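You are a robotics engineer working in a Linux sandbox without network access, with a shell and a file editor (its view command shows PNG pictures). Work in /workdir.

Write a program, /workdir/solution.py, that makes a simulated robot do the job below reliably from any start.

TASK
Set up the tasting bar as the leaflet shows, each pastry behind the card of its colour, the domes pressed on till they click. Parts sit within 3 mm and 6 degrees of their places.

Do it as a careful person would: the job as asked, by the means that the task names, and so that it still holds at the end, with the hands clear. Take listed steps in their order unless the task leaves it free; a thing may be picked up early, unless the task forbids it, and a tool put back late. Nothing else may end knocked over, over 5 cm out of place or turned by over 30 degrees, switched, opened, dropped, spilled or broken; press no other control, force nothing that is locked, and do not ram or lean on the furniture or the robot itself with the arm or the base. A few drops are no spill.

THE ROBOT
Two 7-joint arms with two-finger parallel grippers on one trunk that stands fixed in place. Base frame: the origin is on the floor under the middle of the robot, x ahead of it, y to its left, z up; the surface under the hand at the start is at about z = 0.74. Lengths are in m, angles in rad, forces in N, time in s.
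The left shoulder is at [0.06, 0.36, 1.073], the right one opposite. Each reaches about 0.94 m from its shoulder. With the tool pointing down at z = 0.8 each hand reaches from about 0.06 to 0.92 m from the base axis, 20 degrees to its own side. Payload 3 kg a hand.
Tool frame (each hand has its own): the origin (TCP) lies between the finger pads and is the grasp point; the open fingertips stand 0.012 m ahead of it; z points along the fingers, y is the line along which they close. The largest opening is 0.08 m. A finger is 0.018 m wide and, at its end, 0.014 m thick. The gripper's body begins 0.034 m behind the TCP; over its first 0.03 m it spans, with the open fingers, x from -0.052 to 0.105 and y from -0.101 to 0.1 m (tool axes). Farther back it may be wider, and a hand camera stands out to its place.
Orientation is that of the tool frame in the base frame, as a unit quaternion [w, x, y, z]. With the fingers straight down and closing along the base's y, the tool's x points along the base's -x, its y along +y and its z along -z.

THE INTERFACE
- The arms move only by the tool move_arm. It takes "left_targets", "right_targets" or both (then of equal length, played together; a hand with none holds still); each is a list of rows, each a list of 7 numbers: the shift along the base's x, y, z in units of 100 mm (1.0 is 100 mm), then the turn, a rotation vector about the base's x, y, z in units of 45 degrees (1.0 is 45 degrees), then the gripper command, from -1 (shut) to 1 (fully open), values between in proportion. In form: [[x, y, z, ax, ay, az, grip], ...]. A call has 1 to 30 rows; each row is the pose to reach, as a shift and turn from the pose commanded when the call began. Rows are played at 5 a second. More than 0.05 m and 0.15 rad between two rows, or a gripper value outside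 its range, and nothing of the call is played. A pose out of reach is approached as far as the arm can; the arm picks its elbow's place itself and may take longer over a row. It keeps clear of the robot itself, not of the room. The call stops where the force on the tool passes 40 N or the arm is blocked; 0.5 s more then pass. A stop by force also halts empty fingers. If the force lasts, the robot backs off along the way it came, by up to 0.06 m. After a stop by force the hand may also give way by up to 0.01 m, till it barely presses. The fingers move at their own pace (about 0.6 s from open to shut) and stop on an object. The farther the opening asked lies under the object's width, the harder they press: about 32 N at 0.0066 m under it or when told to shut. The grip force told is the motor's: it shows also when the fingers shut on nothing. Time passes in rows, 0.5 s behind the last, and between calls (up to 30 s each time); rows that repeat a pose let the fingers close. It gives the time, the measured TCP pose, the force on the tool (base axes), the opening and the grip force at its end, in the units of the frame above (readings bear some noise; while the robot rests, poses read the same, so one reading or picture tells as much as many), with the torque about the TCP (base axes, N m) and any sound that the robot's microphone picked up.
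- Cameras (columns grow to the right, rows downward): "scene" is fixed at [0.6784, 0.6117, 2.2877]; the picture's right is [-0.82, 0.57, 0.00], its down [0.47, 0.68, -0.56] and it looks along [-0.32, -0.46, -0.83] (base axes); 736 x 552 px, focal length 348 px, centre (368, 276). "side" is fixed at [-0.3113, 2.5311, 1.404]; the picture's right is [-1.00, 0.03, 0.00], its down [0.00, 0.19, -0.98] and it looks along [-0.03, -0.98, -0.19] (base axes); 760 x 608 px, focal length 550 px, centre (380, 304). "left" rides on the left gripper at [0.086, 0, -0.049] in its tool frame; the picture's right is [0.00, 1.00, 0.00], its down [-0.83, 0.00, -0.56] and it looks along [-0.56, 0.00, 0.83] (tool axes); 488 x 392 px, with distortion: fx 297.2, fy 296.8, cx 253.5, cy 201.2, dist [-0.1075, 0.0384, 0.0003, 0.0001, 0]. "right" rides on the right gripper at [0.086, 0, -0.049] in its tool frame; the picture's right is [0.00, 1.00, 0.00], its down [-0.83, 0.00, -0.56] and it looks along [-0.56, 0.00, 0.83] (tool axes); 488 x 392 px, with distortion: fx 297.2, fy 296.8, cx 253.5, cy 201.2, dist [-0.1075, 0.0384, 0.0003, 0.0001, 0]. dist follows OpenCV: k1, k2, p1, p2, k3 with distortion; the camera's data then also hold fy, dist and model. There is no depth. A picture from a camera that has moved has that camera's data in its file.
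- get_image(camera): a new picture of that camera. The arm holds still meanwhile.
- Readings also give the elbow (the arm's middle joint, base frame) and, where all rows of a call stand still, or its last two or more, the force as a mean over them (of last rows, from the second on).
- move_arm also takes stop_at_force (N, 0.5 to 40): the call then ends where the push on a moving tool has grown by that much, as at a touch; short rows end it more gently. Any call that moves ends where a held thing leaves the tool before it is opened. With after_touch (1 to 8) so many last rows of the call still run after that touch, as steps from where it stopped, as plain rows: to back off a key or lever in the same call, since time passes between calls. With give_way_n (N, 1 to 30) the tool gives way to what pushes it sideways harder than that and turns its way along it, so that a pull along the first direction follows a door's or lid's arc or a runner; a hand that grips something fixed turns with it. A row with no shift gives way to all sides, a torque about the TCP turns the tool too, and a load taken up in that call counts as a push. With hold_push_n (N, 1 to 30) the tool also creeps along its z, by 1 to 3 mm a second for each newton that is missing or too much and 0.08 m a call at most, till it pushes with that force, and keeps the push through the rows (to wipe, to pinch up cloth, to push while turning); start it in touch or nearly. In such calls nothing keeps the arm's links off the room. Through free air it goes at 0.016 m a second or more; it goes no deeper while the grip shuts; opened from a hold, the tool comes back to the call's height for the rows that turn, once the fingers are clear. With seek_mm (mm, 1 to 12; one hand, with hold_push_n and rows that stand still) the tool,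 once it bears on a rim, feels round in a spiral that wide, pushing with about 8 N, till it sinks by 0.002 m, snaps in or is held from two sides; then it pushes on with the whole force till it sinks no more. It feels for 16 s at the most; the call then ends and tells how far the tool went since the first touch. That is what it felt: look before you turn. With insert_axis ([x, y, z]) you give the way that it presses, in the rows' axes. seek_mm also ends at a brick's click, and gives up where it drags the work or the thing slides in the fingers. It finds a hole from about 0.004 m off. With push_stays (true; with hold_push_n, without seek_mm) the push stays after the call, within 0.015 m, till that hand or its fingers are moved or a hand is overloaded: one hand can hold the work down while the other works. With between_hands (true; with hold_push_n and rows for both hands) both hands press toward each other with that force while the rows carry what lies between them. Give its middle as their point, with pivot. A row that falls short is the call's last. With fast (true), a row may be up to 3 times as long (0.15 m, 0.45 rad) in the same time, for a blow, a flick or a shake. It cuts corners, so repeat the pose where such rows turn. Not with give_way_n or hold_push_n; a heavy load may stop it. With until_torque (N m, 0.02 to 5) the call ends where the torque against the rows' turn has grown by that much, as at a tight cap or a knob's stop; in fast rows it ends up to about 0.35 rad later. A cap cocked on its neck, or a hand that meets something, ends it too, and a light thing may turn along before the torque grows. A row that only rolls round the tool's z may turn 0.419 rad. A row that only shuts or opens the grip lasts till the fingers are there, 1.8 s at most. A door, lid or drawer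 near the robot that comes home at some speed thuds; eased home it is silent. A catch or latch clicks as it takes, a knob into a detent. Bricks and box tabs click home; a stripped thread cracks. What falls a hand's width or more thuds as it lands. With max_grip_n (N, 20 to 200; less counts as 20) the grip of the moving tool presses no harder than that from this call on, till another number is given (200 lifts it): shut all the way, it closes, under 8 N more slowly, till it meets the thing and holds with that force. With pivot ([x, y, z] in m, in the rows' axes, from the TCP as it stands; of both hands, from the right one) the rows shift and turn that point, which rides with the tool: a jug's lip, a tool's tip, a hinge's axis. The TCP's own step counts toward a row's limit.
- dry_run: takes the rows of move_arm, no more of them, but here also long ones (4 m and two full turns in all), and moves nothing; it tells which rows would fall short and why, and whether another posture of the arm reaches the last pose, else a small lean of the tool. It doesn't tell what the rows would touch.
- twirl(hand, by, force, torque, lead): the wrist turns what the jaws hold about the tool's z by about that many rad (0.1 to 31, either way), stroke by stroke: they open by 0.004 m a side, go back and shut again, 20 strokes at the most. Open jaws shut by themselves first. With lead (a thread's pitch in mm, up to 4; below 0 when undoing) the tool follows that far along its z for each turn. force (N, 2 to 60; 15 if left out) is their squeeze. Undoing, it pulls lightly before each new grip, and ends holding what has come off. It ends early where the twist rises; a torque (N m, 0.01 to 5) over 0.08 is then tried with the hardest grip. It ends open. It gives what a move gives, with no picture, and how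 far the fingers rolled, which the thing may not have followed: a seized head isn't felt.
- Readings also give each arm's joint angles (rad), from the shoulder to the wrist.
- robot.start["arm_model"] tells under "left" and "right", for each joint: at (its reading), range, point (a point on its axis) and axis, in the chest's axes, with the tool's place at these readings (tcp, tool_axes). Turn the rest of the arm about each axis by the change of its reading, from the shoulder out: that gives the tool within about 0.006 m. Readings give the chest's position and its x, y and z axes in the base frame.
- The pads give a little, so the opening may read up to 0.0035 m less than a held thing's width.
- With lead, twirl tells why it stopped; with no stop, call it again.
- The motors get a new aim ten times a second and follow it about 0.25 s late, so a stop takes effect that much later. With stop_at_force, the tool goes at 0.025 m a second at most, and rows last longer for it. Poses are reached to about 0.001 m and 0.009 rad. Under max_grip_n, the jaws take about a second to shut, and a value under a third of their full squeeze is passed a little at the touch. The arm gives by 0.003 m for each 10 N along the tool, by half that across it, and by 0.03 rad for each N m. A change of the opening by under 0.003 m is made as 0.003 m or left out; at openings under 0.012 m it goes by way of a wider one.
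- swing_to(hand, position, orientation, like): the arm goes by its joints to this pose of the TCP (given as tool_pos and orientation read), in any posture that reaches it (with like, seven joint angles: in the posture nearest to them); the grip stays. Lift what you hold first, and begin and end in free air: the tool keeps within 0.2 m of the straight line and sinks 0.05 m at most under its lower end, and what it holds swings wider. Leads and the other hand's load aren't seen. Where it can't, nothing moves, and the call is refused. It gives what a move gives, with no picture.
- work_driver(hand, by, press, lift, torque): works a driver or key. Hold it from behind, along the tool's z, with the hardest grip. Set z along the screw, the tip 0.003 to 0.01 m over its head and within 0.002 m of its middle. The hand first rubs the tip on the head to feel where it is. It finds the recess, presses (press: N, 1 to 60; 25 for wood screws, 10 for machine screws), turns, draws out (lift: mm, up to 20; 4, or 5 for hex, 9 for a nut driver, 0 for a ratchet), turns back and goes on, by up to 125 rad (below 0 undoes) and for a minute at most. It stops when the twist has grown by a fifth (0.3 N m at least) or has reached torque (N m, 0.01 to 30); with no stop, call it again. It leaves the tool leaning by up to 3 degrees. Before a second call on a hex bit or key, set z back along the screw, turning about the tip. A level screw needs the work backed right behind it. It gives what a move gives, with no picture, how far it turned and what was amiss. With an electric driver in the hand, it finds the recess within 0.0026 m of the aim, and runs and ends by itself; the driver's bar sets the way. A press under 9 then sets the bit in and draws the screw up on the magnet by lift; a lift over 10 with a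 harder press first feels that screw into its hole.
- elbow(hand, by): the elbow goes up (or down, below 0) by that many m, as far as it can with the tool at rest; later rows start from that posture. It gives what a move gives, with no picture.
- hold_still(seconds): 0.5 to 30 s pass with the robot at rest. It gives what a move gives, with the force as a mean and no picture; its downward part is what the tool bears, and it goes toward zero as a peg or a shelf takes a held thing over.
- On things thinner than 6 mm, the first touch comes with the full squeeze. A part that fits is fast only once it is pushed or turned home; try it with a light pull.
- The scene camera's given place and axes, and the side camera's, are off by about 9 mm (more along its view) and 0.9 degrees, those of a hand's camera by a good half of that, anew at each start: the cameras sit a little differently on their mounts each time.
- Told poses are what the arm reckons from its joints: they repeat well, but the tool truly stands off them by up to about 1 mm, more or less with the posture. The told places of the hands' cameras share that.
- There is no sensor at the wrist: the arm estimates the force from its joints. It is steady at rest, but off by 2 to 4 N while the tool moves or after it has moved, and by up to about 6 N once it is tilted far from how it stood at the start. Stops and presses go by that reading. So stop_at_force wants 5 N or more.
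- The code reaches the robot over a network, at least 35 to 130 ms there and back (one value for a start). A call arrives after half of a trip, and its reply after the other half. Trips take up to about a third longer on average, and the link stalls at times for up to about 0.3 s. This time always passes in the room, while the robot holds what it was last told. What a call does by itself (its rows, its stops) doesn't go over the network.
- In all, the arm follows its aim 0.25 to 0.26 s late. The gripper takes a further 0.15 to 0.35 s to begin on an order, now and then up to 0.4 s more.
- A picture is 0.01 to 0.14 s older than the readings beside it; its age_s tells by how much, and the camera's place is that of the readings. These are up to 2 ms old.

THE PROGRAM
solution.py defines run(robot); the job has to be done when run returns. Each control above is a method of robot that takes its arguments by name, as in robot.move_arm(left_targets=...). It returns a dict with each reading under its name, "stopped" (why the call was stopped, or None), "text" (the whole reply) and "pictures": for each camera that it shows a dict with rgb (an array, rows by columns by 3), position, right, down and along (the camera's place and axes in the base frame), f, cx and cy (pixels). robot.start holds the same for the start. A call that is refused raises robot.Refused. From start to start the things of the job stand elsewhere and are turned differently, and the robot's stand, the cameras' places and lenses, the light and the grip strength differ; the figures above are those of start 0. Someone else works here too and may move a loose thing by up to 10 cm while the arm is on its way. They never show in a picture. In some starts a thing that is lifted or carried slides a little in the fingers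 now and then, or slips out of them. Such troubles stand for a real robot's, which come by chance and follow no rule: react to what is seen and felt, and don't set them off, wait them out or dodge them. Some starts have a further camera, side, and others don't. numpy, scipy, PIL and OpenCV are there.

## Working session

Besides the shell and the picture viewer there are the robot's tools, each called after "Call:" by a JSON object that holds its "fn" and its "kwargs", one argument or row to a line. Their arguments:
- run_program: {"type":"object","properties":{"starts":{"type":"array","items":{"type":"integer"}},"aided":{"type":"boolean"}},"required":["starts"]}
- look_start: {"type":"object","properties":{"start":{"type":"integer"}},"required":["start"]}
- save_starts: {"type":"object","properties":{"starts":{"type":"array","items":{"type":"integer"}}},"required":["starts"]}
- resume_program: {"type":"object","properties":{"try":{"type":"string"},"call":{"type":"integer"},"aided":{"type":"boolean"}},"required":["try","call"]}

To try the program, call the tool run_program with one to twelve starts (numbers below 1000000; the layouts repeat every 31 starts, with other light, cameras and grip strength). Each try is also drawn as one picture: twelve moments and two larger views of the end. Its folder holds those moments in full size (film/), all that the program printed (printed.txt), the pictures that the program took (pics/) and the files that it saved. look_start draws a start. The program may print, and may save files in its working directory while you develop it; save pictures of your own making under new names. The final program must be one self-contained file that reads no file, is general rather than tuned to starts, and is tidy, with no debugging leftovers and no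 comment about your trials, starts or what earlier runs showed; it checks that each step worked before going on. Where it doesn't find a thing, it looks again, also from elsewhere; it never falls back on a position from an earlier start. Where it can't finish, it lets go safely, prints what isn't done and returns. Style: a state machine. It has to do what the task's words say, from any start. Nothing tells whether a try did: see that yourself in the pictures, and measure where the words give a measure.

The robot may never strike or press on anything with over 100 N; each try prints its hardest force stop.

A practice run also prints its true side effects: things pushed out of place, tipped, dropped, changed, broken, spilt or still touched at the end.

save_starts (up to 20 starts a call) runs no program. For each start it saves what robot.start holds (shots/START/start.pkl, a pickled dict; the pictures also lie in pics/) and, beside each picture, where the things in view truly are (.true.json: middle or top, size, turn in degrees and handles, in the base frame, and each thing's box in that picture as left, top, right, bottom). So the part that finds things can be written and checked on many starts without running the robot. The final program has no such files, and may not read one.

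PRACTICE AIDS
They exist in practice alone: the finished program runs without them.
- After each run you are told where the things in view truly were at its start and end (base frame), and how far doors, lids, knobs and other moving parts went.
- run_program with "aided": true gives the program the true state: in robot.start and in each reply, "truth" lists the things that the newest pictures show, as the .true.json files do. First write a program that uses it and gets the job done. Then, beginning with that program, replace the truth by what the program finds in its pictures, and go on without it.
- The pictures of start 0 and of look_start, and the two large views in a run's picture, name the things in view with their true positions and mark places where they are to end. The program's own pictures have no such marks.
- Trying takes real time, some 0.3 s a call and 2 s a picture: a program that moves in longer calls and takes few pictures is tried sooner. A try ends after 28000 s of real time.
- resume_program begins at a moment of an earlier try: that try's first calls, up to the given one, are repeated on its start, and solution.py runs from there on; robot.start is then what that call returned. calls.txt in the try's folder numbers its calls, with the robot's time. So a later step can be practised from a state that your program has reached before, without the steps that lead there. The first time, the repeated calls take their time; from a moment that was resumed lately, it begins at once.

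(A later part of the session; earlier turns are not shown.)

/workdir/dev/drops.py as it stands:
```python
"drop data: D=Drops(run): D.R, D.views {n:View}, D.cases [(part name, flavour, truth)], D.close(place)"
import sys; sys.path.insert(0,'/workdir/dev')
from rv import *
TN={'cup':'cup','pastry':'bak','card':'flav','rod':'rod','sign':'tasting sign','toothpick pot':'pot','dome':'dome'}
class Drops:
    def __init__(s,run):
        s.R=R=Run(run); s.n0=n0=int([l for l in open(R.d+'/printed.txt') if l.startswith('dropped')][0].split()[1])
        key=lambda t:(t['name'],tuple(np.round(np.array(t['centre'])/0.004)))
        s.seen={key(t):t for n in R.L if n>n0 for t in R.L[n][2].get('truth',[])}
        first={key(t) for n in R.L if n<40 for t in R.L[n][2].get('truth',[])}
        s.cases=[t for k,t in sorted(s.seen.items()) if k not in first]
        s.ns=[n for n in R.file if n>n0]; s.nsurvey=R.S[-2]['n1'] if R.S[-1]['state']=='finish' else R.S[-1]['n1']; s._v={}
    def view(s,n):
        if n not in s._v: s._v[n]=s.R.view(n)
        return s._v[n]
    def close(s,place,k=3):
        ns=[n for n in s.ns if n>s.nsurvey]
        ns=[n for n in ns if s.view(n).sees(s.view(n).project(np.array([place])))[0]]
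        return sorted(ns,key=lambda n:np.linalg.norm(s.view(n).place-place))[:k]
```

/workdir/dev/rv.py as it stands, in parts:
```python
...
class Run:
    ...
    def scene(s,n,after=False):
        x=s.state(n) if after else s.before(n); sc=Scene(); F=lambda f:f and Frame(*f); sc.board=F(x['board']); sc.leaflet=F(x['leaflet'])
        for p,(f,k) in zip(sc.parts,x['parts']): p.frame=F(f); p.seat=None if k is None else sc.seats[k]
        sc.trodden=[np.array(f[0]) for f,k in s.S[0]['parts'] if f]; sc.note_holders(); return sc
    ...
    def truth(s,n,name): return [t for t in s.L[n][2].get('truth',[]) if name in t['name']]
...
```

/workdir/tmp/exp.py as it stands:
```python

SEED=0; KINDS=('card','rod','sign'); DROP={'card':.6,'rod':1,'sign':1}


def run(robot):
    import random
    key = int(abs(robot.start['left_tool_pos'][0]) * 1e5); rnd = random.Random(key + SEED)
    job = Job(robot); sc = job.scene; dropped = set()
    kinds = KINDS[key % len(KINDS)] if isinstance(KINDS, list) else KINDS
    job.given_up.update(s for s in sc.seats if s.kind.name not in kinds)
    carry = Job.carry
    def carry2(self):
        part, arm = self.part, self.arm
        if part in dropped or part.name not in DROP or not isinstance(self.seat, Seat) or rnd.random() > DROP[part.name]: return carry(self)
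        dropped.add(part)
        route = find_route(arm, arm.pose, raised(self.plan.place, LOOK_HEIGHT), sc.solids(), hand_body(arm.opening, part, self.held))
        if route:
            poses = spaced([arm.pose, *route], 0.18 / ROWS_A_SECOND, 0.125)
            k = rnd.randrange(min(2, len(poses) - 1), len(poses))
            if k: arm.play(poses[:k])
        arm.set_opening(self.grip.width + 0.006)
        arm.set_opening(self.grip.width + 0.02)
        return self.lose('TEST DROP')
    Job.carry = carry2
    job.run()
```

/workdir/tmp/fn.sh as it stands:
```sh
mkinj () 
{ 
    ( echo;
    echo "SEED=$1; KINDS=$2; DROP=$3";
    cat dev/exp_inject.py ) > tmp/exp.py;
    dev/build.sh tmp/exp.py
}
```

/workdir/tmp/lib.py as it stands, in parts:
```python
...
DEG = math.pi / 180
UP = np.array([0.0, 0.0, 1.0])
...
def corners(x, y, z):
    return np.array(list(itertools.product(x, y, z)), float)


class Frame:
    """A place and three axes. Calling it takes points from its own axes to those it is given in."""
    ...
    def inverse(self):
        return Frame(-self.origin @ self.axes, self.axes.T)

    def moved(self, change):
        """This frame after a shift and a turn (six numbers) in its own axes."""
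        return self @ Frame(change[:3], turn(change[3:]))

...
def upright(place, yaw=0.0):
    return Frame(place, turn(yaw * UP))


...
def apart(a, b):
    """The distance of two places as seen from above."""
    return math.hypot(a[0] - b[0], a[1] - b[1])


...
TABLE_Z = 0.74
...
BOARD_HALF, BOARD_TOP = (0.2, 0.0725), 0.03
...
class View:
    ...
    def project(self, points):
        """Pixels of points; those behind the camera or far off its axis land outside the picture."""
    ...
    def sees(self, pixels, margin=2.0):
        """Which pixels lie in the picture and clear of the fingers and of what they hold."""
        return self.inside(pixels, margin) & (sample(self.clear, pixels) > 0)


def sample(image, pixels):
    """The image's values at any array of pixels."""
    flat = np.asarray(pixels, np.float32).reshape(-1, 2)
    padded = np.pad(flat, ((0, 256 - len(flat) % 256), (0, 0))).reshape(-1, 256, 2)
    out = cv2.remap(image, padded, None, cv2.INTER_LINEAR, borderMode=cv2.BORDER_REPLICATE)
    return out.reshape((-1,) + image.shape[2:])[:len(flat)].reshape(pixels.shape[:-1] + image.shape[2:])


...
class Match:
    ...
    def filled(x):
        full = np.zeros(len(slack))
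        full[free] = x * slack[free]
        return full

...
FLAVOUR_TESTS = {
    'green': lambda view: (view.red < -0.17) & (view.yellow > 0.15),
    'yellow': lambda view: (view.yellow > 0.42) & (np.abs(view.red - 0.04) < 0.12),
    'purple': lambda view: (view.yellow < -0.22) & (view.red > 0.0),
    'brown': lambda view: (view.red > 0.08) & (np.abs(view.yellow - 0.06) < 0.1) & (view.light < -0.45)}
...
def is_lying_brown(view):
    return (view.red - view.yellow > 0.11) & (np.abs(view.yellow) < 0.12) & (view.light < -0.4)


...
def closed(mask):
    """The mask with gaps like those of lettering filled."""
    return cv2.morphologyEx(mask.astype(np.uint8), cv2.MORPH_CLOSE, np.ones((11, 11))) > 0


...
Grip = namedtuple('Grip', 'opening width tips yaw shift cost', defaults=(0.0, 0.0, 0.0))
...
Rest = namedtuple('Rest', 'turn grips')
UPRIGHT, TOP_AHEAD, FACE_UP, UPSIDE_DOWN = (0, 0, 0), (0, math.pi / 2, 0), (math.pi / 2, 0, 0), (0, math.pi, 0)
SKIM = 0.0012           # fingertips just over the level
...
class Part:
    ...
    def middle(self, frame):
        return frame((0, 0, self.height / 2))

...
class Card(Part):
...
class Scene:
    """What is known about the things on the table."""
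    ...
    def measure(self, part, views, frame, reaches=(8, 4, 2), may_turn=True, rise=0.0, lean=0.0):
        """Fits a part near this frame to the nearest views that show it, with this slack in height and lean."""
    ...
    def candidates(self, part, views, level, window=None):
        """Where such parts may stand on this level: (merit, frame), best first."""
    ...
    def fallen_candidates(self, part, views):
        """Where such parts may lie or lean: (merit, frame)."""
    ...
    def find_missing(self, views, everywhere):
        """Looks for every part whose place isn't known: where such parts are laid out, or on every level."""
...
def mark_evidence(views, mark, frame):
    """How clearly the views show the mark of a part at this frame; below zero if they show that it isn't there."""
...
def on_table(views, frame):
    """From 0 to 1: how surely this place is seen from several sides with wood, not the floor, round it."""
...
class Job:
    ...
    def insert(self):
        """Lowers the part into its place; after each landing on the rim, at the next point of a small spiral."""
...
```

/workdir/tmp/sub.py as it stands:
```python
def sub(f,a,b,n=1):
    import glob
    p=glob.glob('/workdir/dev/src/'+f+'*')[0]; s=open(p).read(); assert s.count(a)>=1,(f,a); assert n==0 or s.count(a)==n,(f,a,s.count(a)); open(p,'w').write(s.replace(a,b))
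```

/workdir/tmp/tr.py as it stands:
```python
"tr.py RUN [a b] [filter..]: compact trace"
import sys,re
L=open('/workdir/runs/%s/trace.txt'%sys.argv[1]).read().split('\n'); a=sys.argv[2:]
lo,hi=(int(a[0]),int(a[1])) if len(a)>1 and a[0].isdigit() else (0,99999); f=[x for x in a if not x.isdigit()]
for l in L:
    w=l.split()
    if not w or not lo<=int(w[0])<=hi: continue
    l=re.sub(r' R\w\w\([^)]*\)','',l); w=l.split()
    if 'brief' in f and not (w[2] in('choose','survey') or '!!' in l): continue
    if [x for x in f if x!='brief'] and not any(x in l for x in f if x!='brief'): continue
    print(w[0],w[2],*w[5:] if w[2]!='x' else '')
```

```bash
cd /workdir && cat dev/build.sh dev/logger.py 2>/dev/null | head -150; ls dev; cat dev/ev.py tmp/mkexp.py
```

```text
#!/bin/bash
# build.sh [experiment.py] : src + experiment + logger ; build.sh final : src only
cd /workdir
if [ "$1" = final ]; then cat dev/src/*.py > solution.py; else cat dev/src/*.py $1 dev/logger.py > solution.py; fi
python3 -m py_compile solution.py


import pickle as _pk
class _Logged:
    def __init__(s,robot):
        s._r=robot; s.start=robot.start; s.Refused=robot.Refused; s._f=open('log.pkl','wb'); s.n=0; s._put('start',{},robot.start); s.t=0
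    def _put(s,name,kw,r):
        r=dict(r); r['pictures']={c:{k:v for k,v in p.items() if k!='rgb'} for c,p in r.get('pictures',{}).items()}
        s.t=r.get('t',getattr(s,'t',0))
        _pk.dump((s.n,name,kw,r),s._f); s._f.flush()
    def __getattr__(s,name):
        def f(**kw):
            r=getattr(s._r,name)(**kw); s.n+=1; s._put(name,kw,r); return r
        return f
_run=run
def run(robot):
    global LOG,measure_held
    LOG=_Logged(robot); tr=open('trace.txt','w'); notes=[]; mm=lambda v:','.join('%.1f'%(x*1e3) for x in v); fr=open('scenes.pkl','wb')
    def wrapped(name):
        f=getattr(Job,name)
        def g(self):
            n=LOG.n; notes.clear(); r=f(self); p=self.plan
            if name=='choose' and p: notes.append('cost %.0f yaw %.0f>%.0f pitch %.0f %s'%(p.cost,p.pick[3]/DEG,p.place[3]/DEG,p.pick[4]/DEG,type(p.seat).__name__))
            if name=='survey': notes[:]=[x for x in notes if x.startswith('R')]+['missing '+','.join(str(q) for q in self.scene.parts if not q.frame)]
            print(n,'%.0f'%LOG.t,name,'>',r.name,str(self.part).replace(' ','_'),self.arm and self.arm.name[0],*notes,file=tr,flush=True)
            F=lambda f:f and (f.origin,f.axes); sc=self.scene
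            _pk.dump(dict(n0=n,n1=LOG.n,state=name,next=r.name,part=self.part and sc.parts.index(self.part),board=F(sc.board),leaflet=F(sc.leaflet),held=F(self.held),goal=self.goal,
                     seat=sc.seats.index(self.seat) if self.seat in sc.seats else None,parts=[(F(q.frame),q.seat and sc.seats.index(q.seat)) for q in sc.parts],
                     cams={a.name:a.camera and (F(a.camera.seat),a.camera.correction,a.camera.table_tint) for a in self.arms}),fr); fr.flush()
            return r
        setattr(Job,name,g)
    if 'Job' in globals():
        for st in State:
            if st.name!='DONE': wrapped(st.name.lower())
        mb,mh,ms,cb,lo,fa=Scene.measure_board,measure_held,Scene.measure,globals()['calibrate'],Arm.lower,Job.fail
        def mb2(self,view,board,seat,load):
            f=mb(self,view,board,seat,load); notes.append('B(%s %.2f %d)'%(mm(self.board.local(f.frame(seat.frame.origin))[:2]-seat.frame.origin[:2]),f.share,f.count)); return f
        def mh2(view,part,held,*a):
            f=mh(view,part,held,*a); lv=upright(view.tool.origin,tool_pose(view.tool,0)[3]); o=view.tool@held; rv=cv2.Rodrigues(lv.axes.T@f.frame.axes@o.axes.T@lv.axes)[0][:,0]/DEG
            notes.append('H(%s p%.1f y%.1f %.2f %d)'%(mm((lv.local(f.frame.origin)-lv.local(o.origin))[::2]),rv[1],rv[2],f.share,f.count)); return f
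        def ms2(self,part,views,frame,*a,**k):
            f=ms(self,part,views,frame,*a,**k)
            if len(views)==1 and f.share>.3 or part.seat: notes.append('%s(%s %.2f %d)'%('R'+part.name[:2] if part.seat else 'M',mm((f.frame.origin-frame.origin)[:2]),f.share,f.count))
            return f
        def cb2(views,coarse):
            f=cb(views,coarse); notes.append('Rcal(%.2f %d)'%(f.share,f.count)); return f
        def lo2(self,goal,force,step=0.004):
            h=lo(self,goal,force,step)
            if h>.0012: notes.append('left%.1f'%(h*1e3))
            return h
        def fa2(self,what): notes.append('!!'+what); return fa(self,what)
        Scene.measure_board,measure_held,Scene.measure,Arm.lower,Job.fail=mb2,mh2,ms2,lo2,fa2; globals()['calibrate']=cb2
    _run(LOG)
ba.py
base.py
build.sh
drops.py
dry.py
ev.py
exp_a.py
exp_b.py
exp_c.py
exp_common.py
exp_d.py
exp_drop.py
exp_e.py
exp_inject.py
exp_survey.py
geo.py
held.py
joints.py
logger.py
none.py
past.py
pic.py
press.py
reach.py
runs.py
rv.py
sheet.py
show.py
slid.py
slides.py
src
src_old
src_v2
src_v3
src_v4
t_cal.py
t_fallen.py
t_find.py
t_held.py
t_pad.py
t_plan.py
t_shape.py
"ev.py RUN.. : newest truth of each thing against its seat (mm)"
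import sys; sys.path.insert(0,'/workdir/dev')
from rv import *
TN={'cup':'cup','pastry':'bak','card':'flav','rod':'rod','sign':'tasting sign','toothpick pot':'pot'}
for run in sys.argv[1:]:
    R=Run(run); ns=[n for n in R.L if R.L[n][2].get('truth')][::-1]
    B=[t for n in ns for t in R.truth(n,'board')][0]; board=upright((*B['centre'][:2],.74),B['yaw']*DEG); o=[]
    for seat in list_seats():
        if seat.kind.name not in TN: continue
        at=board(seat.frame.origin); c=None
        for n in ns[:150]:
            c=[t for t in R.truth(n,TN[seat.kind.name]) if (seat.flavour or '') in t['name'] and apart(t['centre'],at)<.012]
            if c: break
        if not c: o.append(seat.kind.name[:2]+':--'); continue
        t=c[0]; d=(board.local(t["centre"])-seat.frame.origin)*1e3-(0,.5,0); dz=d[2]-{'cup':10,'pastry':12,'card':18,'rod':65.5,'sign':20,'toothpick pot':32}[seat.kind.name]
        o.append('%s:%.1f,%.1f'%(seat.kind.name[:2],d[0],d[1])+('z%.0f'%dz if abs(dz)>1.5 else '')+('t%d'%t['tilt'] if t['tilt']>2 else '')+('!' if math.hypot(*d[:2])>2.5 else ''))
    print(run,*o)
"mkexp.py RUN call body.py : solution.py = src + state of that run at that call + body"
import sys; sys.path.insert(0,'/workdir/dev')
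from rv import *
import base64,subprocess
R=Run(sys.argv[1]); n=int(sys.argv[2]); x=[s for s in R.S if s['n1']<=n][-1]; st=R.L[0][2]
blob=base64.b64encode(pickle.dumps(dict(x=x,arm_model=st['arm_model'],chest=st['chest position'],trodden=[np.array(f[0]) for f,k in R.S[0]['parts'] if f],first=R.S[0]))).decode()
open('/workdir/tmp/exp.py','w').write('''
import pickle as _p,base64 as _b
_S=_p.loads(_b.b64decode(%r))
def restore(robot):
    robot.start.setdefault('arm_model',_S['arm_model']); robot.start.setdefault('chest position',_S['chest'])
    job=Job(robot); x=_S['x']; sc=job.scene; F=lambda f:f and Frame(*f); sc.board=F(x['board']); sc.leaflet=F(x['leaflet'])
    for y in (_S['first'],x):
        for p,(f,k) in zip(sc.parts,y['parts']): p.frame=F(f); p.seat=None if k is None else sc.seats[k]
        sc.note_holders()
    sc.trodden=_S['trodden']; job.surveys=1
    for a in job.arms:
        c=x['cams'][a.name]; a.camera=Camera.__new__(Camera); a.camera.seat=Frame(*c[0]); a.camera.correction=c[1]; a.camera.table_tint=c[2]
        p=a.pose; a.yaw=math.atan2(p[1]-a.shoulder[1],p[0]-a.shoulder[0])+a.side*a.read('joint angles')[6]*(1 if a.side>0 else 1)*a.side*a.side
        a.asked_opening=0.0 if a.squeeze>8 else a.opening
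    return job,x
'''%blob+open(sys.argv[3]).read())
subprocess.run(['/workdir/dev/build.sh','tmp/exp.py'])
```

```bash
cd /workdir && cat > tmp/b1.py <<'E'
import sys; sys.path.insert(0,'/workdir/dev')
from drops import *
ims=[]
for run,(a,b),c in (('028_start0',(63,117),(0.632,-0.104,0.771)),('028_start19',(63,117),(0.749,-0.084,0.753))):
    R=Run(run); c=np.array(c); vs=[R.view(n) for n in R.file if a<n<=b]
    vs=sorted([v for v in vs if v.sees(v.project(c[None]))[0]],key=lambda v:np.linalg.norm(v.place-c))[:3]
    for v in vs:
        p=tuple(map(float,v.project(c))); crop=lambda im:cv2.resize(cv2.getRectSubPix(im,(90,90),p),(180,180),interpolation=cv2.INTER_NEAREST)
        ims.append(np.vstack([crop(bgr(v))]+[crop(cv2.cvtColor(np.clip(m,0,255).astype(np.uint8),8)) for m in (128+v.red*400,128+v.yellow*400,is_lying_brown(v)*255)]))
        px=v.project(c+np.array([[0,0,0],[.004,0,0],[0,.004,0],[-.004,0,0],[0,-.004,0]])); print(run,np.round([[sample(x,px[k:k+1])[0] for x in (v.red,v.yellow,v.light)] for k in range(5)],2).tolist())
cv2.imwrite('tmp/a.png',np.hstack(ims))
E
python3 tmp/b1.py
```

```text
028_start0 [[-0.03999999910593033, -0.05999999865889549, 0.10999999940395355], [0.20999999344348907, 0.05000000074505806, -0.8299999833106995], [0.15000000596046448, 0.05999999865889549, -0.7400000095367432], [0.0, 0.0, -0.1899999976158142], [-0.07000000029802322, -0.05999999865889549, 0.2800000011920929]]
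028_start0 [[-0.0, -0.029999999329447746, -0.20999999344348907], [0.23000000417232513, 0.10000000149011612, -1.0199999809265137], [0.1899999976158142, 0.10000000149011612, -0.9599999785423279], [0.0, 0.009999999776482582, -0.33000001311302185], [-0.05000000074505806, -0.03999999910593033, 0.03999999910593033]]
028_start0 [[0.029999999329447746, -0.019999999552965164, -0.25], [0.1599999964237213, 0.029999999329447746, -0.699999988079071], [0.17000000178813934, 0.03999999910593033, -0.7599999904632568], [-0.029999999329447746, -0.019999999552965164, -0.019999999552965164], [-0.05000000074505806, -0.05000000074505806, 0.20999999344348907]]
028_start19 [[0.029999999329447746, 0.009999999776482582, -0.27000001072883606], [-0.019999999552965164, -0.019999999552965164, 0.0], [0.05000000074505806, 0.009999999776482582, -0.33000001311302185], [0.27000001072883606, 0.12999999523162842, -0.9200000166893005], [0.03999999910593033, 0.019999999552965164, -0.3100000023841858]]
028_start19 [[0.12999999523162842, 0.05999999865889549, -0.6499999761581421], [-0.03999999910593033, -0.03999999910593033, 0.1899999976158142], [0.14000000059604645, 0.05000000074505806, -0.6800000071525574], [0.23999999463558197, 0.10000000149011612, -0.8799999952316284], [0.1599999964237213, 0.07000000029802322, -0.7300000190734863]]
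028_start19 [[0.1599999964237213, 0.07999999821186066, -0.8199999928474426], [-0.029999999329447746, -0.029999999329447746, 0.05000000074505806], [0.17000000178813934, 0.10999999940395355, -0.8700000047683716], [0.27000001072883606, 0.11999999731779099, -1.0099999904632568], [0.17000000178813934, 0.07000000029802322, -0.8100000023841858]]
```

View /workdir/tmp/a.png

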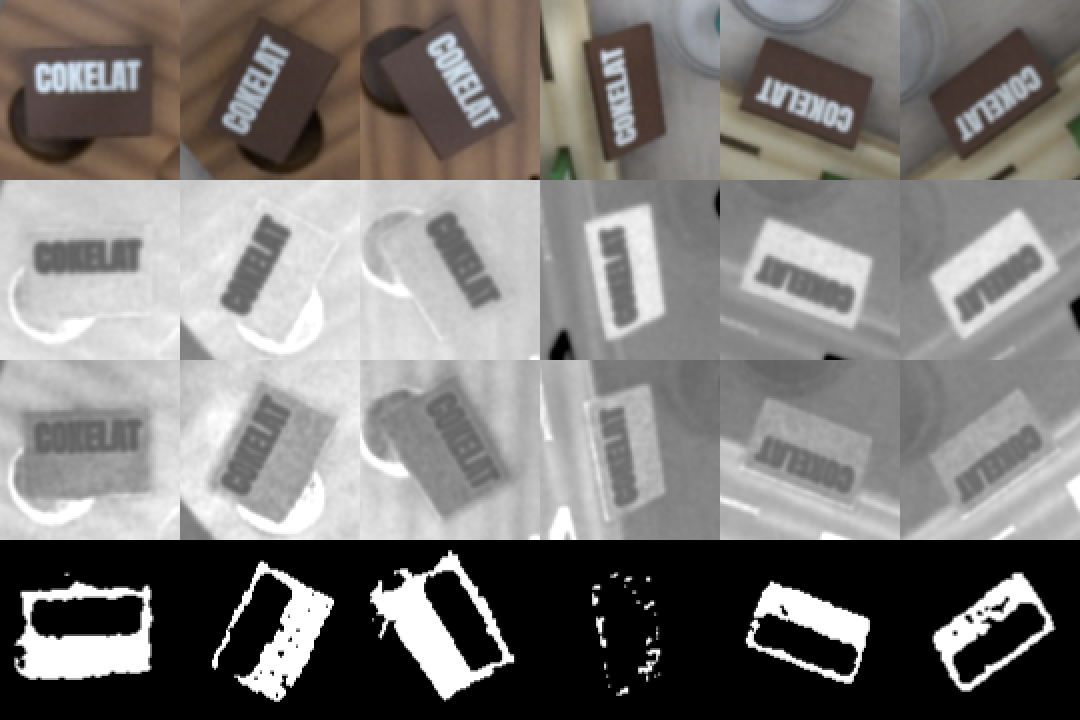

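```bash
cd /workdir && cat tmp/sub.py; python3 - <<'E'
import sys; sys.path.insert(0,'tmp')
from sub import sub
sub('25',"return (view.red - view.yellow > 0.11) & (np.abs(view.yellow) < 0.12) & (view.light < -0.4)","return (view.red - view.yellow > 0.07) & (view.red > 0.1) & (view.yellow > -0.08) & (view.light < -0.4)")
sub('25','''    """The mask with gaps like those of lettering filled."""
    return cv2.morphologyEx(mask.astype(np.uint8), cv2.MORPH_CLOSE, np.ones((11, 11))) > 0''','''    """The mask without specks, and with gaps like those of lettering filled."""
    mask = cv2.morphologyEx(mask.astype(np.uint8), cv2.MORPH_OPEN, np.ones((2, 2)))
    return cv2.morphologyEx(mask, cv2.MORPH_CLOSE, cv2.getStructuringElement(cv2.MORPH_ELLIPSE, (size, size))) > 0''')
sub('25','def closed(mask):','def closed(mask, size=13):')
sub('25',"else FLAVOUR_TESTS[self.flavour])(view))","else FLAVOUR_TESTS[self.flavour])(view), 25)")
E
cat > tmp/b2.py <<'E'
import sys,time; sys.path.insert(0,'/workdir/dev')
from drops import *
for run,(a,b),name,c in (('028_start0',(63,117),'brown card',(0.632,-0.104,0.771)),('028_start19',(63,117),'brown card',(0.749,-0.084,0.753)),('028_start0',(344,399),'rod',(0.734,-0.017,.805))):
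    R=Run(run); c=np.array(c); views=[R.view(n) for n in R.file if a<n<=b]; sc=R.scene(a+1)
    part=next(p for p in sc.parts if str(p)==name and not p.frame); t0=time.time()
    f=sorted([(.8*m,x,'f') for m,x in sc.fallen_candidates(part,views)]+[(.9*m,x,'u') for h in {0,BOARD_TOP,part.seated_at,part.stands_at} for m,x in sc.candidates(part,views,.74+h)],key=lambda e:-e[0])
    print(run,part,len(views),'%.0fs'%(time.time()-t0),' | '.join('%s%.2f t%.0f d%.0f z%.0f'%(k,s,x.tilt/DEG,apart(part.middle(x),c)*1e3,(part.middle(x)[2]-c[2])*1e3) for s,x,k in f[:5] if s>.1),flush=True)
E
python3 tmp/b2.py; python3 dev/t_fallen.py flav 027_start0 027_start6 027_start19 027_start4
```

```text
def sub(f,a,b,n=1):
    import glob
    p=glob.glob('/workdir/dev/src/'+f+'*')[0]; s=open(p).read(); assert s.count(a)>=1,(f,a); assert n==0 or s.count(a)==n,(f,a,s.count(a)); open(p,'w').write(s.replace(a,b))
028_start0 brown card 15 11s f0.52 t90 d1 z0 | u0.41 t0 d196 z-3 | u0.29 t0 d17 z5 | u0.29 t0 d164 z17 | u0.28 t0 d187 z-13
028_start19 brown card 15 10s f0.59 t101 d5 z-12 | f0.58 t101 d5 z-12 | f0.58 t101 d5 z-12 | u0.50 t0 d491 z15 | u0.49 t0 d487 z15
028_start0 rod 15 10s u0.19 t0 d682 z0 | u0.19 t0 d697 z8 | u0.18 t0 d696 z0 | u0.17 t0 d790 z8 | u0.17 t0 d793 z0
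0 brown card 90 10s u0.32 t0 d150 z17 | u0.32 t0 d123 z27 | u0.30 t0 d200 z17 | u0.28 t0 d144 z27
0 purple card 0 7s u0.18 t0 d33 z0 | u0.17 t0 d29 z0
0 yellow card 85 9s f0.76 t90 d1 z-2 | f0.69 t86 d1 z-0 | f0.69 t86 d1 z-0 | f0.69 t86 d1 z-0
6 brown card 90 10s f0.53 t149 d132 z1 | u0.47 t0 d153 z-3 | u0.44 t0 d181 z-3 | u0.41 t0 d915 z-3
6 green card 123 8s f0.56 t128 d1 z0 | f0.55 t128 d1 z0 | f0.53 t125 d0 z1 | u0.18 t0 d8 z17
6 purple card 76 8s f0.74 t72 d0 z1 | f0.74 t71 d0 z1 | f0.74 t71 d0 z1 | f0.50 t46 d4 z8
19 green card 90 9s f0.69 t90 d0 z0 | f0.63 t90 d0 z1 | f0.63 t90 d0 z1 | u0.20 t0 d14 z17
19 purple card 90 8s f0.80 t90 d1 z0 | f0.73 t87 d1 z1 | f0.73 t87 d1 z1 | f0.73 t87 d1 z1
19 yellow card 90 9s f0.80 t90 d1 z0 | f0.74 t90 d1 z-0 | f0.74 t92 d1 z-0 | u0.29 t0 d17 z17
4 green card 90 8s f0.79 t90 d0 z0 | f0.72 t87 d0 z1 | f0.72 t87 d0 z1 | u0.26 t0 d690 z17
4 purple card 90 8s f0.71 t90 d0 z0 | f0.66 t85 d0 z1 | f0.66 t85 d0 z1 | f0.66 t85 d0 z1
4 yellow card 90 9s f0.80 t90 d0 z0 | f0.74 t90 d0 z1 | f0.74 t90 d0 z0 | u0.24 t0 d720 z17
```

```bash
cd /workdir && cat > tmp/b1.py <<'E'
import sys; sys.path.insert(0,'/workdir/dev')
from drops import *
ims=[]
def add(vs,c,tests,r=110):
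    vs=sorted([v for v in vs if v.sees(v.project(c[None]))[0]],key=lambda v:np.linalg.norm(v.place-c))[:3]
    for v in vs:
        p=tuple(map(float,v.project(c))); crop=lambda im:cv2.resize(cv2.getRectSubPix(im,(r,r),p),(130,130),interpolation=cv2.INTER_AREA)
        ims.append(np.vstack([crop(bgr(v))]+[crop(cv2.cvtColor((t(v)*255).astype(np.uint8),8)) for t in tests]))
        px=v.project(c[None]); print(np.round([sample(x,px)[0] for x in (v.red,v.yellow,v.light)],2),end=' ')
for run in ('027_start0','027_start6'):
    D=Drops(run); t=[t for t in D.cases if 'brown flav' in t['name']][0]; print(t['centre'],t['tilt'])
    add([D.view(n) for n in D.ns],np.array(t['centre']),[Card('brown').has_colour,is_lying_brown])
R=Run('028_start0'); add([R.view(n) for n in R.file if 344<n<=399],np.array((0.734,-0.017,.805)),[is_black,is_lying_black],200)
cv2.imwrite('tmp/a.png',np.hstack(ims))
R=Run('028_start19'); print([t for n in range(100,118) for t in R.truth(n,'brown flav')][-1:])
E
python3 tmp/b1.py
```

```text
[0.688, -0.184, 0.741] 90
[-0.75 -0.09 -0.62] [-0.58 -0.12 -0.22] [-0.09 -0.08 -0.36] [0.629, -0.177, 0.771] 90
[ 0.09  0.01 -0.68] [ 0.09 -0.06 -0.47] [ 0.05 -0.03 -0.46] [ 0.11  0.02 -1.32] [ 0.04  0.01 -1.08] [ 0.1   0.05 -1.22] [{'name': 'brown flavour card', 'centre': [0.749, -0.084, 0.753], 'size': [0.05, 0.003, 0.036], 'yaw': -90.0, 'tilt': 44, 'foot_top_z': [0.739, 0.767]}]
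```

View /workdir/tmp/a.png

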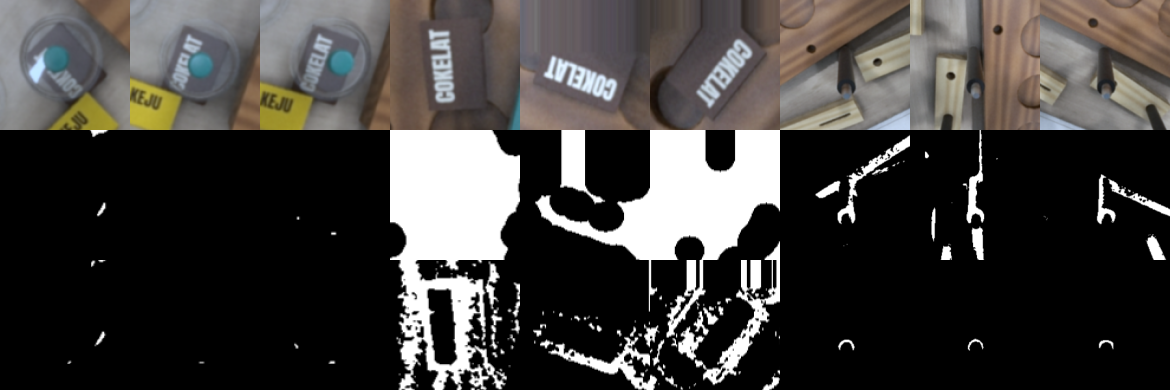

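```bash
cd /workdir && python3 - <<'E'
import sys; sys.path.insert(0,'tmp')
from sub import sub
sub('25',"return (view.light < -0.68) & (view.red < 0.07)","return (view.light < -0.68) & (view.red < 0.07) | (view.light < -0.95) & (view.red < 0.15)")
sub('25',"""    play = 0.0              # how far""","""    leans = ()              # turns about its x at which it may be propped up and look as if it lay flat
    play = 0.0              # how far""")
sub('25',"""    SHEET = corners((-0.025""","""    leans = (-45 * DEG, 45 * DEG)
    SHEET = corners((-0.025""")
sub('30','''            fits = self.measure(part, views, start, (12, 6, 3, 2)), self.measure(part, views, start, (16, 12, 8, 4, 2), True, 0.01, 15 * DEG)
''','''            middle = Frame(part.height / 2 * UP)
            props = [Frame(0.01 * UP) @ start @ middle.moved((0, 0, 0, lean, 0, 0)) @ middle.inverse() for lean in part.leans]
            fits = [self.measure(part, views, start, (12, 6, 3, 2))]
            fits += [self.measure(part, views, guess, (16, 12, 8, 4, 2), True, 0.01, 15 * DEG) for guess in [start] + props]
''')
sub('30',"return on_table(views, upright((*place[:2], TABLE_Z))) * 0.7 ** doubts","return on_table(views, upright((*place[:2], TABLE_Z))) * min(1.0, 1 + mark_evidence(views, part.mark, frame)) * 0.7 ** doubts")
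E
cat > dev/t_first.py <<'E'
"first survey again, against the logged frames; also the weakest true and the strongest false merit"
import sys,time; sys.path.insert(0,'/workdir/dev')
from drops import *
for run in sys.argv[1:]:
    R=Run(run); n1=R.S[0]['n1']
    try: views=[R.view(n) for n in R.file if n<=n1]
    except Exception as e: print(run,'no pics'); continue
    old=R.scene(n1,True); sc=Scene(); sc.board,sc.leaflet=old.board,old.leaflet; o=[]
    c0=Scene.candidates
    def c1(self,part,*a):
        f=c0(self,part,*a); ok=[any(str(q)==str(part) and q.frame and apart(q.frame.origin,x.origin)<.005 for q in old.parts) for m,x in f]
        t=min([m for (m,x),k in zip(f,ok) if k] or [0]); w=max([m for (m,x),k in zip(f,ok) if not k] or [0])
        if t<.55 or w>.25: o.append('%s %.2f/%.2f'%(str(part)[:8],t,w))
        return f
    Scene.candidates=c1; sc.find_missing(views,False); Scene.candidates=c0
    print(run,[str(p) for p in sc.parts if not p.frame or not any(str(q)==str(p) and q.frame and apart(q.frame.origin,p.frame.origin)<.003 for q in old.parts)],'; '.join(o),flush=True)
E
python3 tmp/b2.py; python3 dev/t_first.py 025_start1 025_start25 025_start26 026_start1 026_start23 026_start4 026_start5 027_start0 027_start6 027_start19
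```

```text
028_start0 brown card 15 19s f0.52 t90 d1 z0 | u0.29 t0 d17 z5 | u0.29 t0 d164 z17 | u0.29 t0 d196 z-3 | u0.28 t0 d187 z-13
028_start19 brown card 15 19s f0.73 t42 d1 z1 | f0.73 t42 d1 z1 | f0.73 t42 d1 z1 | u0.50 t0 d491 z15 | u0.49 t0 d487 z15
028_start0 rod 15 11s u0.34 t0 d1 z0 | u0.25 t0 d1 z8 | u0.19 t0 d697 z8 | u0.18 t0 d696 z0 | u0.17 t0 d790 z8
025_start1 no pics
025_start25 no pics
025_start26 no pics
026_start1 [] sign 0.73/0.36; cup 0.52/0.11; green pa 0.40/0.00; yellow p 0.50/0.00; purple p 0.54/0.00; brown ca 0.63/0.27
026_start23 [] sign 0.54/0.18; cup 0.38/0.06; green ca 0.89/0.30; brown ca 0.82/0.30
026_start4 [] sign 0.54/0.18; cup 0.51/0.07; purple p 0.52/0.00; green ca 0.89/0.28; brown ca 0.63/0.43
026_start5 [] sign 0.66/0.28; cup 0.43/0.11; green ca 0.86/0.28; yellow c 0.71/0.33; brown ca 0.81/0.34
027_start0 [] sign 0.68/0.25; brown ca 0.82/0.41
027_start6 [] sign 0.74/0.43; cup 0.50/0.08; yellow c 0.50/0.30; brown ca 0.82/0.36
027_start19 [] sign 0.70/0.30; toothpic 0.49/0.10; cup 0.49/0.08; brown ca 0.82/0.62[ WARN:0@0.323] global loadsave.cpp:275 findDecoder imread_(''): can't open/read file: check file path/integrity
[ WARN:0@0.382] global loadsave.cpp:275 findDecoder imread_(''): can't open/read file: check file path/integrity
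[ WARN:0@0.521] global loadsave.cpp:275 findDecoder imread_(''): can't open/read file: check file path/integrity
```

```bash
cd /workdir && python3 - <<'E'
import sys; sys.path.insert(0,'tmp')
from sub import sub
sub('25',"""    rests = [Rest(UPRIGHT, [Grip(0.04, 0.015, 0.093)]), Rest(TOP_AHEAD, [Grip(0.036, 0.015, SKIM, shift=-0.035)])]""",
"""    rests = [Rest(UPRIGHT, [Grip(0.04, 0.015, 0.093)]), Rest(TOP_AHEAD, lying_grips(0.015, SKIM, (0.035, 0.046, 0.02, 0.0, -0.025)))]""")
sub('25',"Rest(TOP_AHEAD, [Grip(0.056, 0.033, SKIM, shift=-0.005)])]","Rest(TOP_AHEAD, lying_grips(0.033, SKIM, (0.005, -0.012)))]")
sub('25',"Rest(TOP_AHEAD, [Grip(0.054, 0.0365, 0.004, shift=-0.008)]),","Rest(TOP_AHEAD, lying_grips(0.0365, 0.004, (0.008, 0.0))),")
sub('25','''# A mark tells''','''
def lying_grips(width, tips, places):
    """Grips across a round part that lies; the places are measured from its middle toward its top, the best first."""
    return [Grip(width + room, width, tips, yaw, -place * math.cos(yaw), 2.0 * rank + cost)
            for rank, place in enumerate(places) for yaw in (0.0, math.pi) for room, cost in ((0.02, 0.0), (0.01, 3.0))]


# A mark tells''')
E
python3 tmp/tr.py 028_start19 card | head -70
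```

```text
48 choose brown_card r cost 6 yaw -0>-1 pitch 0 Seat
48 approach brown_card r M(0.2,0.3 0.91 53)
52 grasp brown_card r M(-1.8,0.6 0.46 25) H(1.7,0.0 p-3.3 y0.3 0.70 61)
63 survey brown_card r missing
117 choose yellow_card r cost 7 yaw 1>-1 pitch -10 Seat
117 approach yellow_card r M(2.5,-0.2 0.59 33) M(0.3,2.8 0.86 49)
121 grasp yellow_card r M(-4.1,-1.2 0.70 35) H(0.7,0.0 p-2.6 y0.5 0.72 62)
128 carry yellow_card r
130 aim yellow_card r H(-0.5,0.1 p4.8 y-0.6 0.83 72) B(-0.1,-0.4 0.93 177) H(0.0,0.0 p0.0 y0.0 0.82 72) B(0.0,-0.3 0.82 49)
134 insert yellow_card r left11.6
138 aim yellow_card r H(-0.7,0.0 p-1.2 y-0.1 0.84 72) B(0.0,-0.3 0.88 65)
139 insert yellow_card r left12.1
143 aim yellow_card r H(0.3,-0.0 p0.5 y-0.0 0.84 72) B(-0.2,-0.3 0.91 74)
144 insert yellow_card r left10.2
148 aim yellow_card r H(0.0,-1.7 p0.0 y0.0 0.84 71) B(-0.1,-0.4 0.86 60)
149 insert yellow_card r
151 release yellow_card r
153 check yellow_card r B(-0.2,-0.6 0.92 157) M(-1.3,-0.2 0.75 43)
154 choose green_card l cost 7 yaw -0>-1 pitch -20 Seat
154 approach green_card l M(-0.1,0.4 0.98 52)
161 grasp green_card l M(2.4,0.4 0.86 43) H(1.1,0.1 p-4.5 y0.2 0.99 86)
168 carry green_card l
171 aim green_card l H(0.0,0.0 p0.0 y0.0 0.97 84) B(0.1,-0.9 0.92 68) H(-0.2,0.0 p0.7 y-0.2 1.00 87) B(0.1,-0.6 0.76 39)
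175 insert green_card l
177 release green_card l
179 check green_card l B(-0.0,-0.6 0.79 34) M(-3.0,-0.0 0.98 54)
208 choose purple_card r cost 5 yaw -0>-1 pitch -20 Seat
208 approach purple_card r M(-0.0,0.3 1.00 56)
216 grasp purple_card r M(-0.4,0.1 0.33 17) !!not between the fingers
220 survey purple_card r missing
268 choose purple_card l cost 7 yaw -0>-1 pitch 0 Seat
268 approach purple_card l M(0.0,0.4 1.00 57)
275 grasp purple_card l M(-0.4,-0.0 0.98 53) H(1.4,0.0 p-1.0 y-0.4 0.89 76)
286 survey purple_card l missing
340 choose purple_card r cost 3 yaw -1>-1 pitch 10 Seat
340 approach purple_card r M(0.2,-0.0 1.00 107)
344 grasp purple_card r M(0.5,0.2 0.76 78) H(0.6,0.0 p-1.6 y0.2 0.91 81)
351 carry purple_card r
353 aim purple_card r H(0.0,0.0 p0.0 y0.0 0.91 81) B(-0.1,0.1 0.91 132) H(0.0,0.0 p0.0 y0.0 0.90 80) B(-0.5,0.0 0.90 94)
357 insert purple_card r
359 release purple_card r
361 check purple_card r B(-0.0,-0.0 0.92 130) M(3.2,0.2 0.92 54)
362 choose purple_card r cost 3 yaw -1>-1 pitch 10 Seat
362 survey purple_card r missing
407 choose purple_card r cost 3 yaw -1>-1 pitch 10 Seat
```

```bash
cd /workdir && cat dev/exp_inject.py
time python3 dev/t_plan.py 0 5 2>&1 | tail -5
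```

```text
def run(robot):
    import random
    key = int(abs(robot.start['left_tool_pos'][0]) * 1e5); rnd = random.Random(key + SEED)
    job = Job(robot); sc = job.scene; dropped = set()
    kinds = KINDS[key % len(KINDS)] if isinstance(KINDS, list) else KINDS
    job.given_up.update(s for s in sc.seats if s.kind.name not in kinds)
    carry = Job.carry
    def carry2(self):
        part, arm = self.part, self.arm
        if part in dropped or part.name not in DROP or not isinstance(self.seat, Seat) or rnd.random() > DROP[part.name]: return carry(self)
        dropped.add(part)
        route = find_route(arm, arm.pose, raised(self.plan.place, LOOK_HEIGHT), sc.solids(), hand_body(arm.opening, part, self.held))
        if route:
            poses = spaced([arm.pose, *route], 0.18 / ROWS_A_SECOND, 0.125)
            k = rnd.randrange(min(2, len(poses) - 1), len(poses))
            if k: arm.play(poses[:k])
        arm.set_opening(self.grip.width + 0.006)
        arm.set_opening(self.grip.width + 0.02)
        return self.lose('TEST DROP')
    Job.carry = carry2
    job.run()
0  4s
5 pa: l-10 l-20 l-20[13] l<rod 0.52 0.36> l42[15] 5s
real	0m9.823s
user	0m9.761s
sys	0m0.058s
```

```bash
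cd /workdir && . tmp/fn.sh; mkinj 5 "('card','rod','sign')" "{'card':.6,'rod':1,'sign':1}"
```

```text
(no output)
```

Call:
{"fn": "run_program", "kwargs": {
  "starts": [0,19],
  "aided": true
}}

```text
start 0: the program ran to its end; ended at 1816 s after 1186 calls; force stops 0; side effects: none; picture: runs/029_start0/film.png
truly, at the start (base frame, m): tasting board middle [0.648, 0.052, 0.755], turned -90.0 degrees; sample cup middle [0.699, 0.501, 0.75], turned 54.0 degrees; green bakpia pastry middle [0.82, 0.29, 0.756], turned 91.0 degrees; green flavour card middle [0.804, -0.166, 0.768], turned -97.0 degrees; sample cup middle [0.568, 0.457, 0.75], turned -9.0 degrees; yellow bakpia pastry middle [0.818, 0.41, 0.756], turned 91.0 degrees; yellow flavour card middle [0.784, -0.325, 0.768], turned -97.0 degrees; sample cup middle [0.623, 0.37, 0.75], turned 118.0 degrees; purple bakpia pastry middle [0.821, 0.23, 0.756], turned 91.0 degrees; purple flavour card middle [0.814, -0.087, 0.768], turned -97.0 degrees; sample cup middle [0.417, 0.438, 0.75], turned 79.0 degrees; brown bakpia pastry middle [0.819, 0.35, 0.756], turned 91.0 degrees; brown flavour card middle [0.794, -0.246, 0.768], turned -97.0 degrees; sign rod middle [0.776, 0.082, 0.813], turned 82.0 degrees; sign rod middle [0.766, 0.013, 0.813], turned 82.0 degrees; tasting sign middle [0.442, 0.218, 0.762], turned -84.0 degrees
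truly, at the end (base frame, m): tasting board middle [0.648, 0.053, 0.755], turned -90.0 degrees; sample cup middle [0.699, 0.501, 0.75], turned 54.0 degrees; green bakpia pastry middle [0.82, 0.29, 0.756], turned 91.0 degrees; green flavour card middle [0.596, 0.198, 0.776], turned 90.0 degrees; sample cup middle [0.568, 0.457, 0.75], turned -9.0 degrees; yellow bakpia pastry middle [0.818, 0.41, 0.756], turned 91.0 degrees; yellow flavour card middle [0.596, 0.119, 0.776], turned -90.0 degrees; sample cup middle [0.623, 0.37, 0.75], turned 118.0 degrees; purple bakpia pastry middle [0.821, 0.23, 0.756], turned 91.0 degrees; purple flavour card middle [0.596, 0.041, 0.776], turned -90.0 degrees; sample cup middle [0.417, 0.438, 0.75], turned 79.0 degrees; brown bakpia pastry middle [0.819, 0.35, 0.756], turned 91.0 degrees; brown flavour card middle [0.621, -0.165, 0.759], turned -129.0 degrees; sign rod middle [0.703, 0.153, 0.82], turned 79.0 degrees; sign rod middle [0.704, -0.047, 0.819], turned 116.0 degrees; tasting sign middle [0.704, 0.053, 0.893], turned -90.0 degrees
brown card: is not in its place
brown card: not where it was
brown card: did not stay where it was set down
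brown card: did not stay where it was set down
green card: TEST DROP
yellow card: TEST DROP
rod: TEST DROP
rod: TEST DROP
sign: TEST DROP
Not done: cup
Not done: cup
Not done: cup
Not done: cup
Not done: green pastry
Not done: yellow pastry
Not done: purple pastry
Not done: brown pastry
Not done: dome
Not done: dome
Not done: dome
Not done: dome
Not done: brown card
Not done: toothpick pot

start 19: the program ran to its end; ended at 2439 s after 1584 calls; force stops 0; side effects: none; picture: runs/029_start19/film.png
truly, at the start (base frame, m): tasting board middle [0.608, 0.188, 0.755], turned -91.0 degrees; sample cup middle [0.66, 0.447, 0.75], turned 97.0 degrees; green bakpia pastry middle [0.756, 0.357, 0.756], turned 85.0 degrees; green flavour card middle [0.78, -0.04, 0.768], turned -90.0 degrees; sample cup middle [0.894, 0.332, 0.75], turned 179.0 degrees; yellow bakpia pastry middle [0.766, 0.476, 0.756], turned 85.0 degrees; yellow flavour card middle [0.78, -0.2, 0.768], turned -90.0 degrees; sample cup middle [0.372, 0.548, 0.75], turned 140.0 degrees; purple bakpia pastry middle [0.751, 0.297, 0.756], turned 85.0 degrees; purple flavour card middle [0.78, 0.04, 0.768], turned -90.0 degrees; sample cup middle [0.379, 0.263, 0.75], turned -148.0 degrees; brown bakpia pastry middle [0.761, 0.417, 0.756], turned 85.0 degrees; brown flavour card middle [0.78, -0.12, 0.768], turned -90.0 degrees; sign rod middle [0.741, 0.197, 0.813], turned 105.0 degrees; sign rod middle [0.759, 0.129, 0.813], turned 105.0 degrees; tasting sign middle [0.504, 0.161, 0.762], turned -89.0 degrees
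truly, at the end (base frame, m): tasting board middle [0.608, 0.188, 0.755], turned -91.0 degrees; sample cup middle [0.671, 0.456, 0.75], turned 98.0 degrees; green bakpia pastry middle [0.756, 0.357, 0.756], turned 85.0 degrees; green flavour card middle [0.572, 0.424, 0.741], turned 179.0 degrees; sample cup middle [0.894, 0.332, 0.75], turned 179.0 degrees; yellow bakpia pastry middle [0.766, 0.476, 0.756], turned 85.0 degrees; yellow flavour card middle [0.557, 0.256, 0.776], turned 89.0 degrees; sample cup middle [0.372, 0.548, 0.75], turned 140.0 degrees; purple bakpia pastry middle [0.751, 0.297, 0.756], turned 85.0 degrees; purple flavour card middle [0.748, 0.064, 0.753], turned -90.0 degrees; sample cup middle [0.379, 0.263, 0.75], turned -148.0 degrees; brown bakpia pastry middle [0.761, 0.417, 0.756], turned 85.0 degrees; brown flavour card middle [0.553, 0.1, 0.776], turned -91.0 degrees; sign rod middle [0.661, 0.086, 0.82], turned 103.0 degrees; sign rod middle [0.665, 0.287, 0.82], turned 132.0 degrees; tasting sign middle [0.663, 0.187, 0.893], turned -91.0 degrees
brown card: TEST DROP
yellow card: TEST DROP
green card: TEST DROP
green card: slipped out
green card: not between the fingers
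green card: did not stay where it was set down
green card: did not stay where it was set down
purple card: TEST DROP
rod: TEST DROP
rod: TEST DROP
rod: the hand met something on its way down
rod: the hand met something on its way down
rod: the hand met something on its way down
rod: the hand met something on its way down
rod: the hand met something on its way down
sign: TEST DROP
sign: not between the fingers
Not done: cup
Not done: cup
Not done: cup
Not done: cup
Not done: green pastry
Not done: yellow pastry
Not done: purple pastry
Not done: brown pastry
Not done: dome
Not done: dome
Not done: dome
Not done: dome
Not done: green card
Not done: purple card
Not done: toothpick pot
```

```bash
cd /workdir && python3 tmp/tr.py 029_start0 brown_card | cut -c1-170 | head -60
```

```text
48 choose brown_card r cost 6 yaw -7>0 pitch 0 Seat
48 approach brown_card r M(1.1,0.0 0.93 52)
52 grasp brown_card r M(1.2,-0.7 0.80 43) H(0.0,0.0 p0.0 y0.0 0.69 58)
59 carry brown_card r
61 aim brown_card r H(0.4,0.0 p-0.7 y0.5 0.81 68) B(0.2,0.5 0.95 178) H(-4.0,0.2 p7.3 y0.1 0.86 72) B(0.9,0.9 0.80 109)
65 insert brown_card r left12.9
69 aim brown_card r H(0.0,-16.4 p0.0 y0.0 0.70 65) B(1.0,0.8 0.80 94)
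70 insert brown_card r
72 release brown_card r
74 check brown_card r B(0.2,0.7 0.95 196) M(6.0,-0.2 0.32 18) !!is not in its place
76 survey brown_card r missing
131 choose brown_card r cost 16 yaw 180>180 pitch 0 Spot
131 approach brown_card r M(-1.1,-0.1 0.44 44) M(-1.1,-0.1 0.44 44) !!not where it was
136 survey brown_card r missing
192 choose brown_card l cost 17 yaw 0>-0 pitch 0 Spot
192 approach brown_card l M(-0.5,0.0 1.00 102)
198 grasp brown_card l M(0.6,0.4 0.54 57) H(0.0,0.0 p0.0 y0.0 0.57 51)
206 carry brown_card l
208 aim brown_card l H(-1.5,-0.8 p2.6 y0.1 0.91 80) H(0.0,0.0 p0.0 y0.0 0.72 62)
212 insert brown_card l left7.8
215 release brown_card l
217 check brown_card l M(2.8,0.0 1.00 102)
218 choose brown_card l cost 23 yaw -181>-135 pitch 42 Spot
218 approach brown_card l M(-1.3,-0.4 0.89 88)
223 grasp brown_card l M(-0.4,-0.2 0.98 96) H(-0.2,0.2 p0.4 y0.3 0.96 88)
231 carry brown_card l
233 aim brown_card l H(0.0,0.0 p0.0 y0.0 0.71 66) H(0.0,0.0 p0.0 y0.0 0.68 63)
237 insert brown_card l left9.0
240 release brown_card l
242 check brown_card l !!did not stay where it was set down
244 survey brown_card l missing
300 choose brown_card l cost 17 yaw -64>-90 pitch -10 Spot
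300 approach brown_card l M(0.2,-0.4 0.86 83)
307 grasp brown_card l M(0.2,-0.3 0.86 79) H(-0.1,0.0 p-0.0 y0.1 0.88 49)
315 carry brown_card l
317 aim brown_card l H(-0.0,-0.0 p0.1 y0.1 0.95 55) H(0.0,0.0 p0.0 y0.0 0.80 47)
321 insert brown_card l left6.4
324 release brown_card l
326 check brown_card l M(0.4,-0.8 0.94 90)
327 choose brown_card r cost 19 yaw -0>-45 pitch 42 Spot
327 approach brown_card r M(1.1,0.5 0.86 85)
334 grasp brown_card r M(-0.1,0.0 0.70 69) H(-0.2,-1.3 p-2.5 y-0.2 0.83 76)
342 carry brown_card r
344 aim brown_card r H(1.4,0.0 p-0.0 y0.1 0.97 89) H(0.1,-0.0 p0.0 y0.0 0.98 90)
348 insert brown_card r left7.6
351 release brown_card r
353 check brown_card r M(6.8,-6.0 0.41 41) M(-2.6,3.1 0.33 22) M(-0.7,4.2 0.33 31) !!did not stay where it was set down
355 survey brown_card r missing
```

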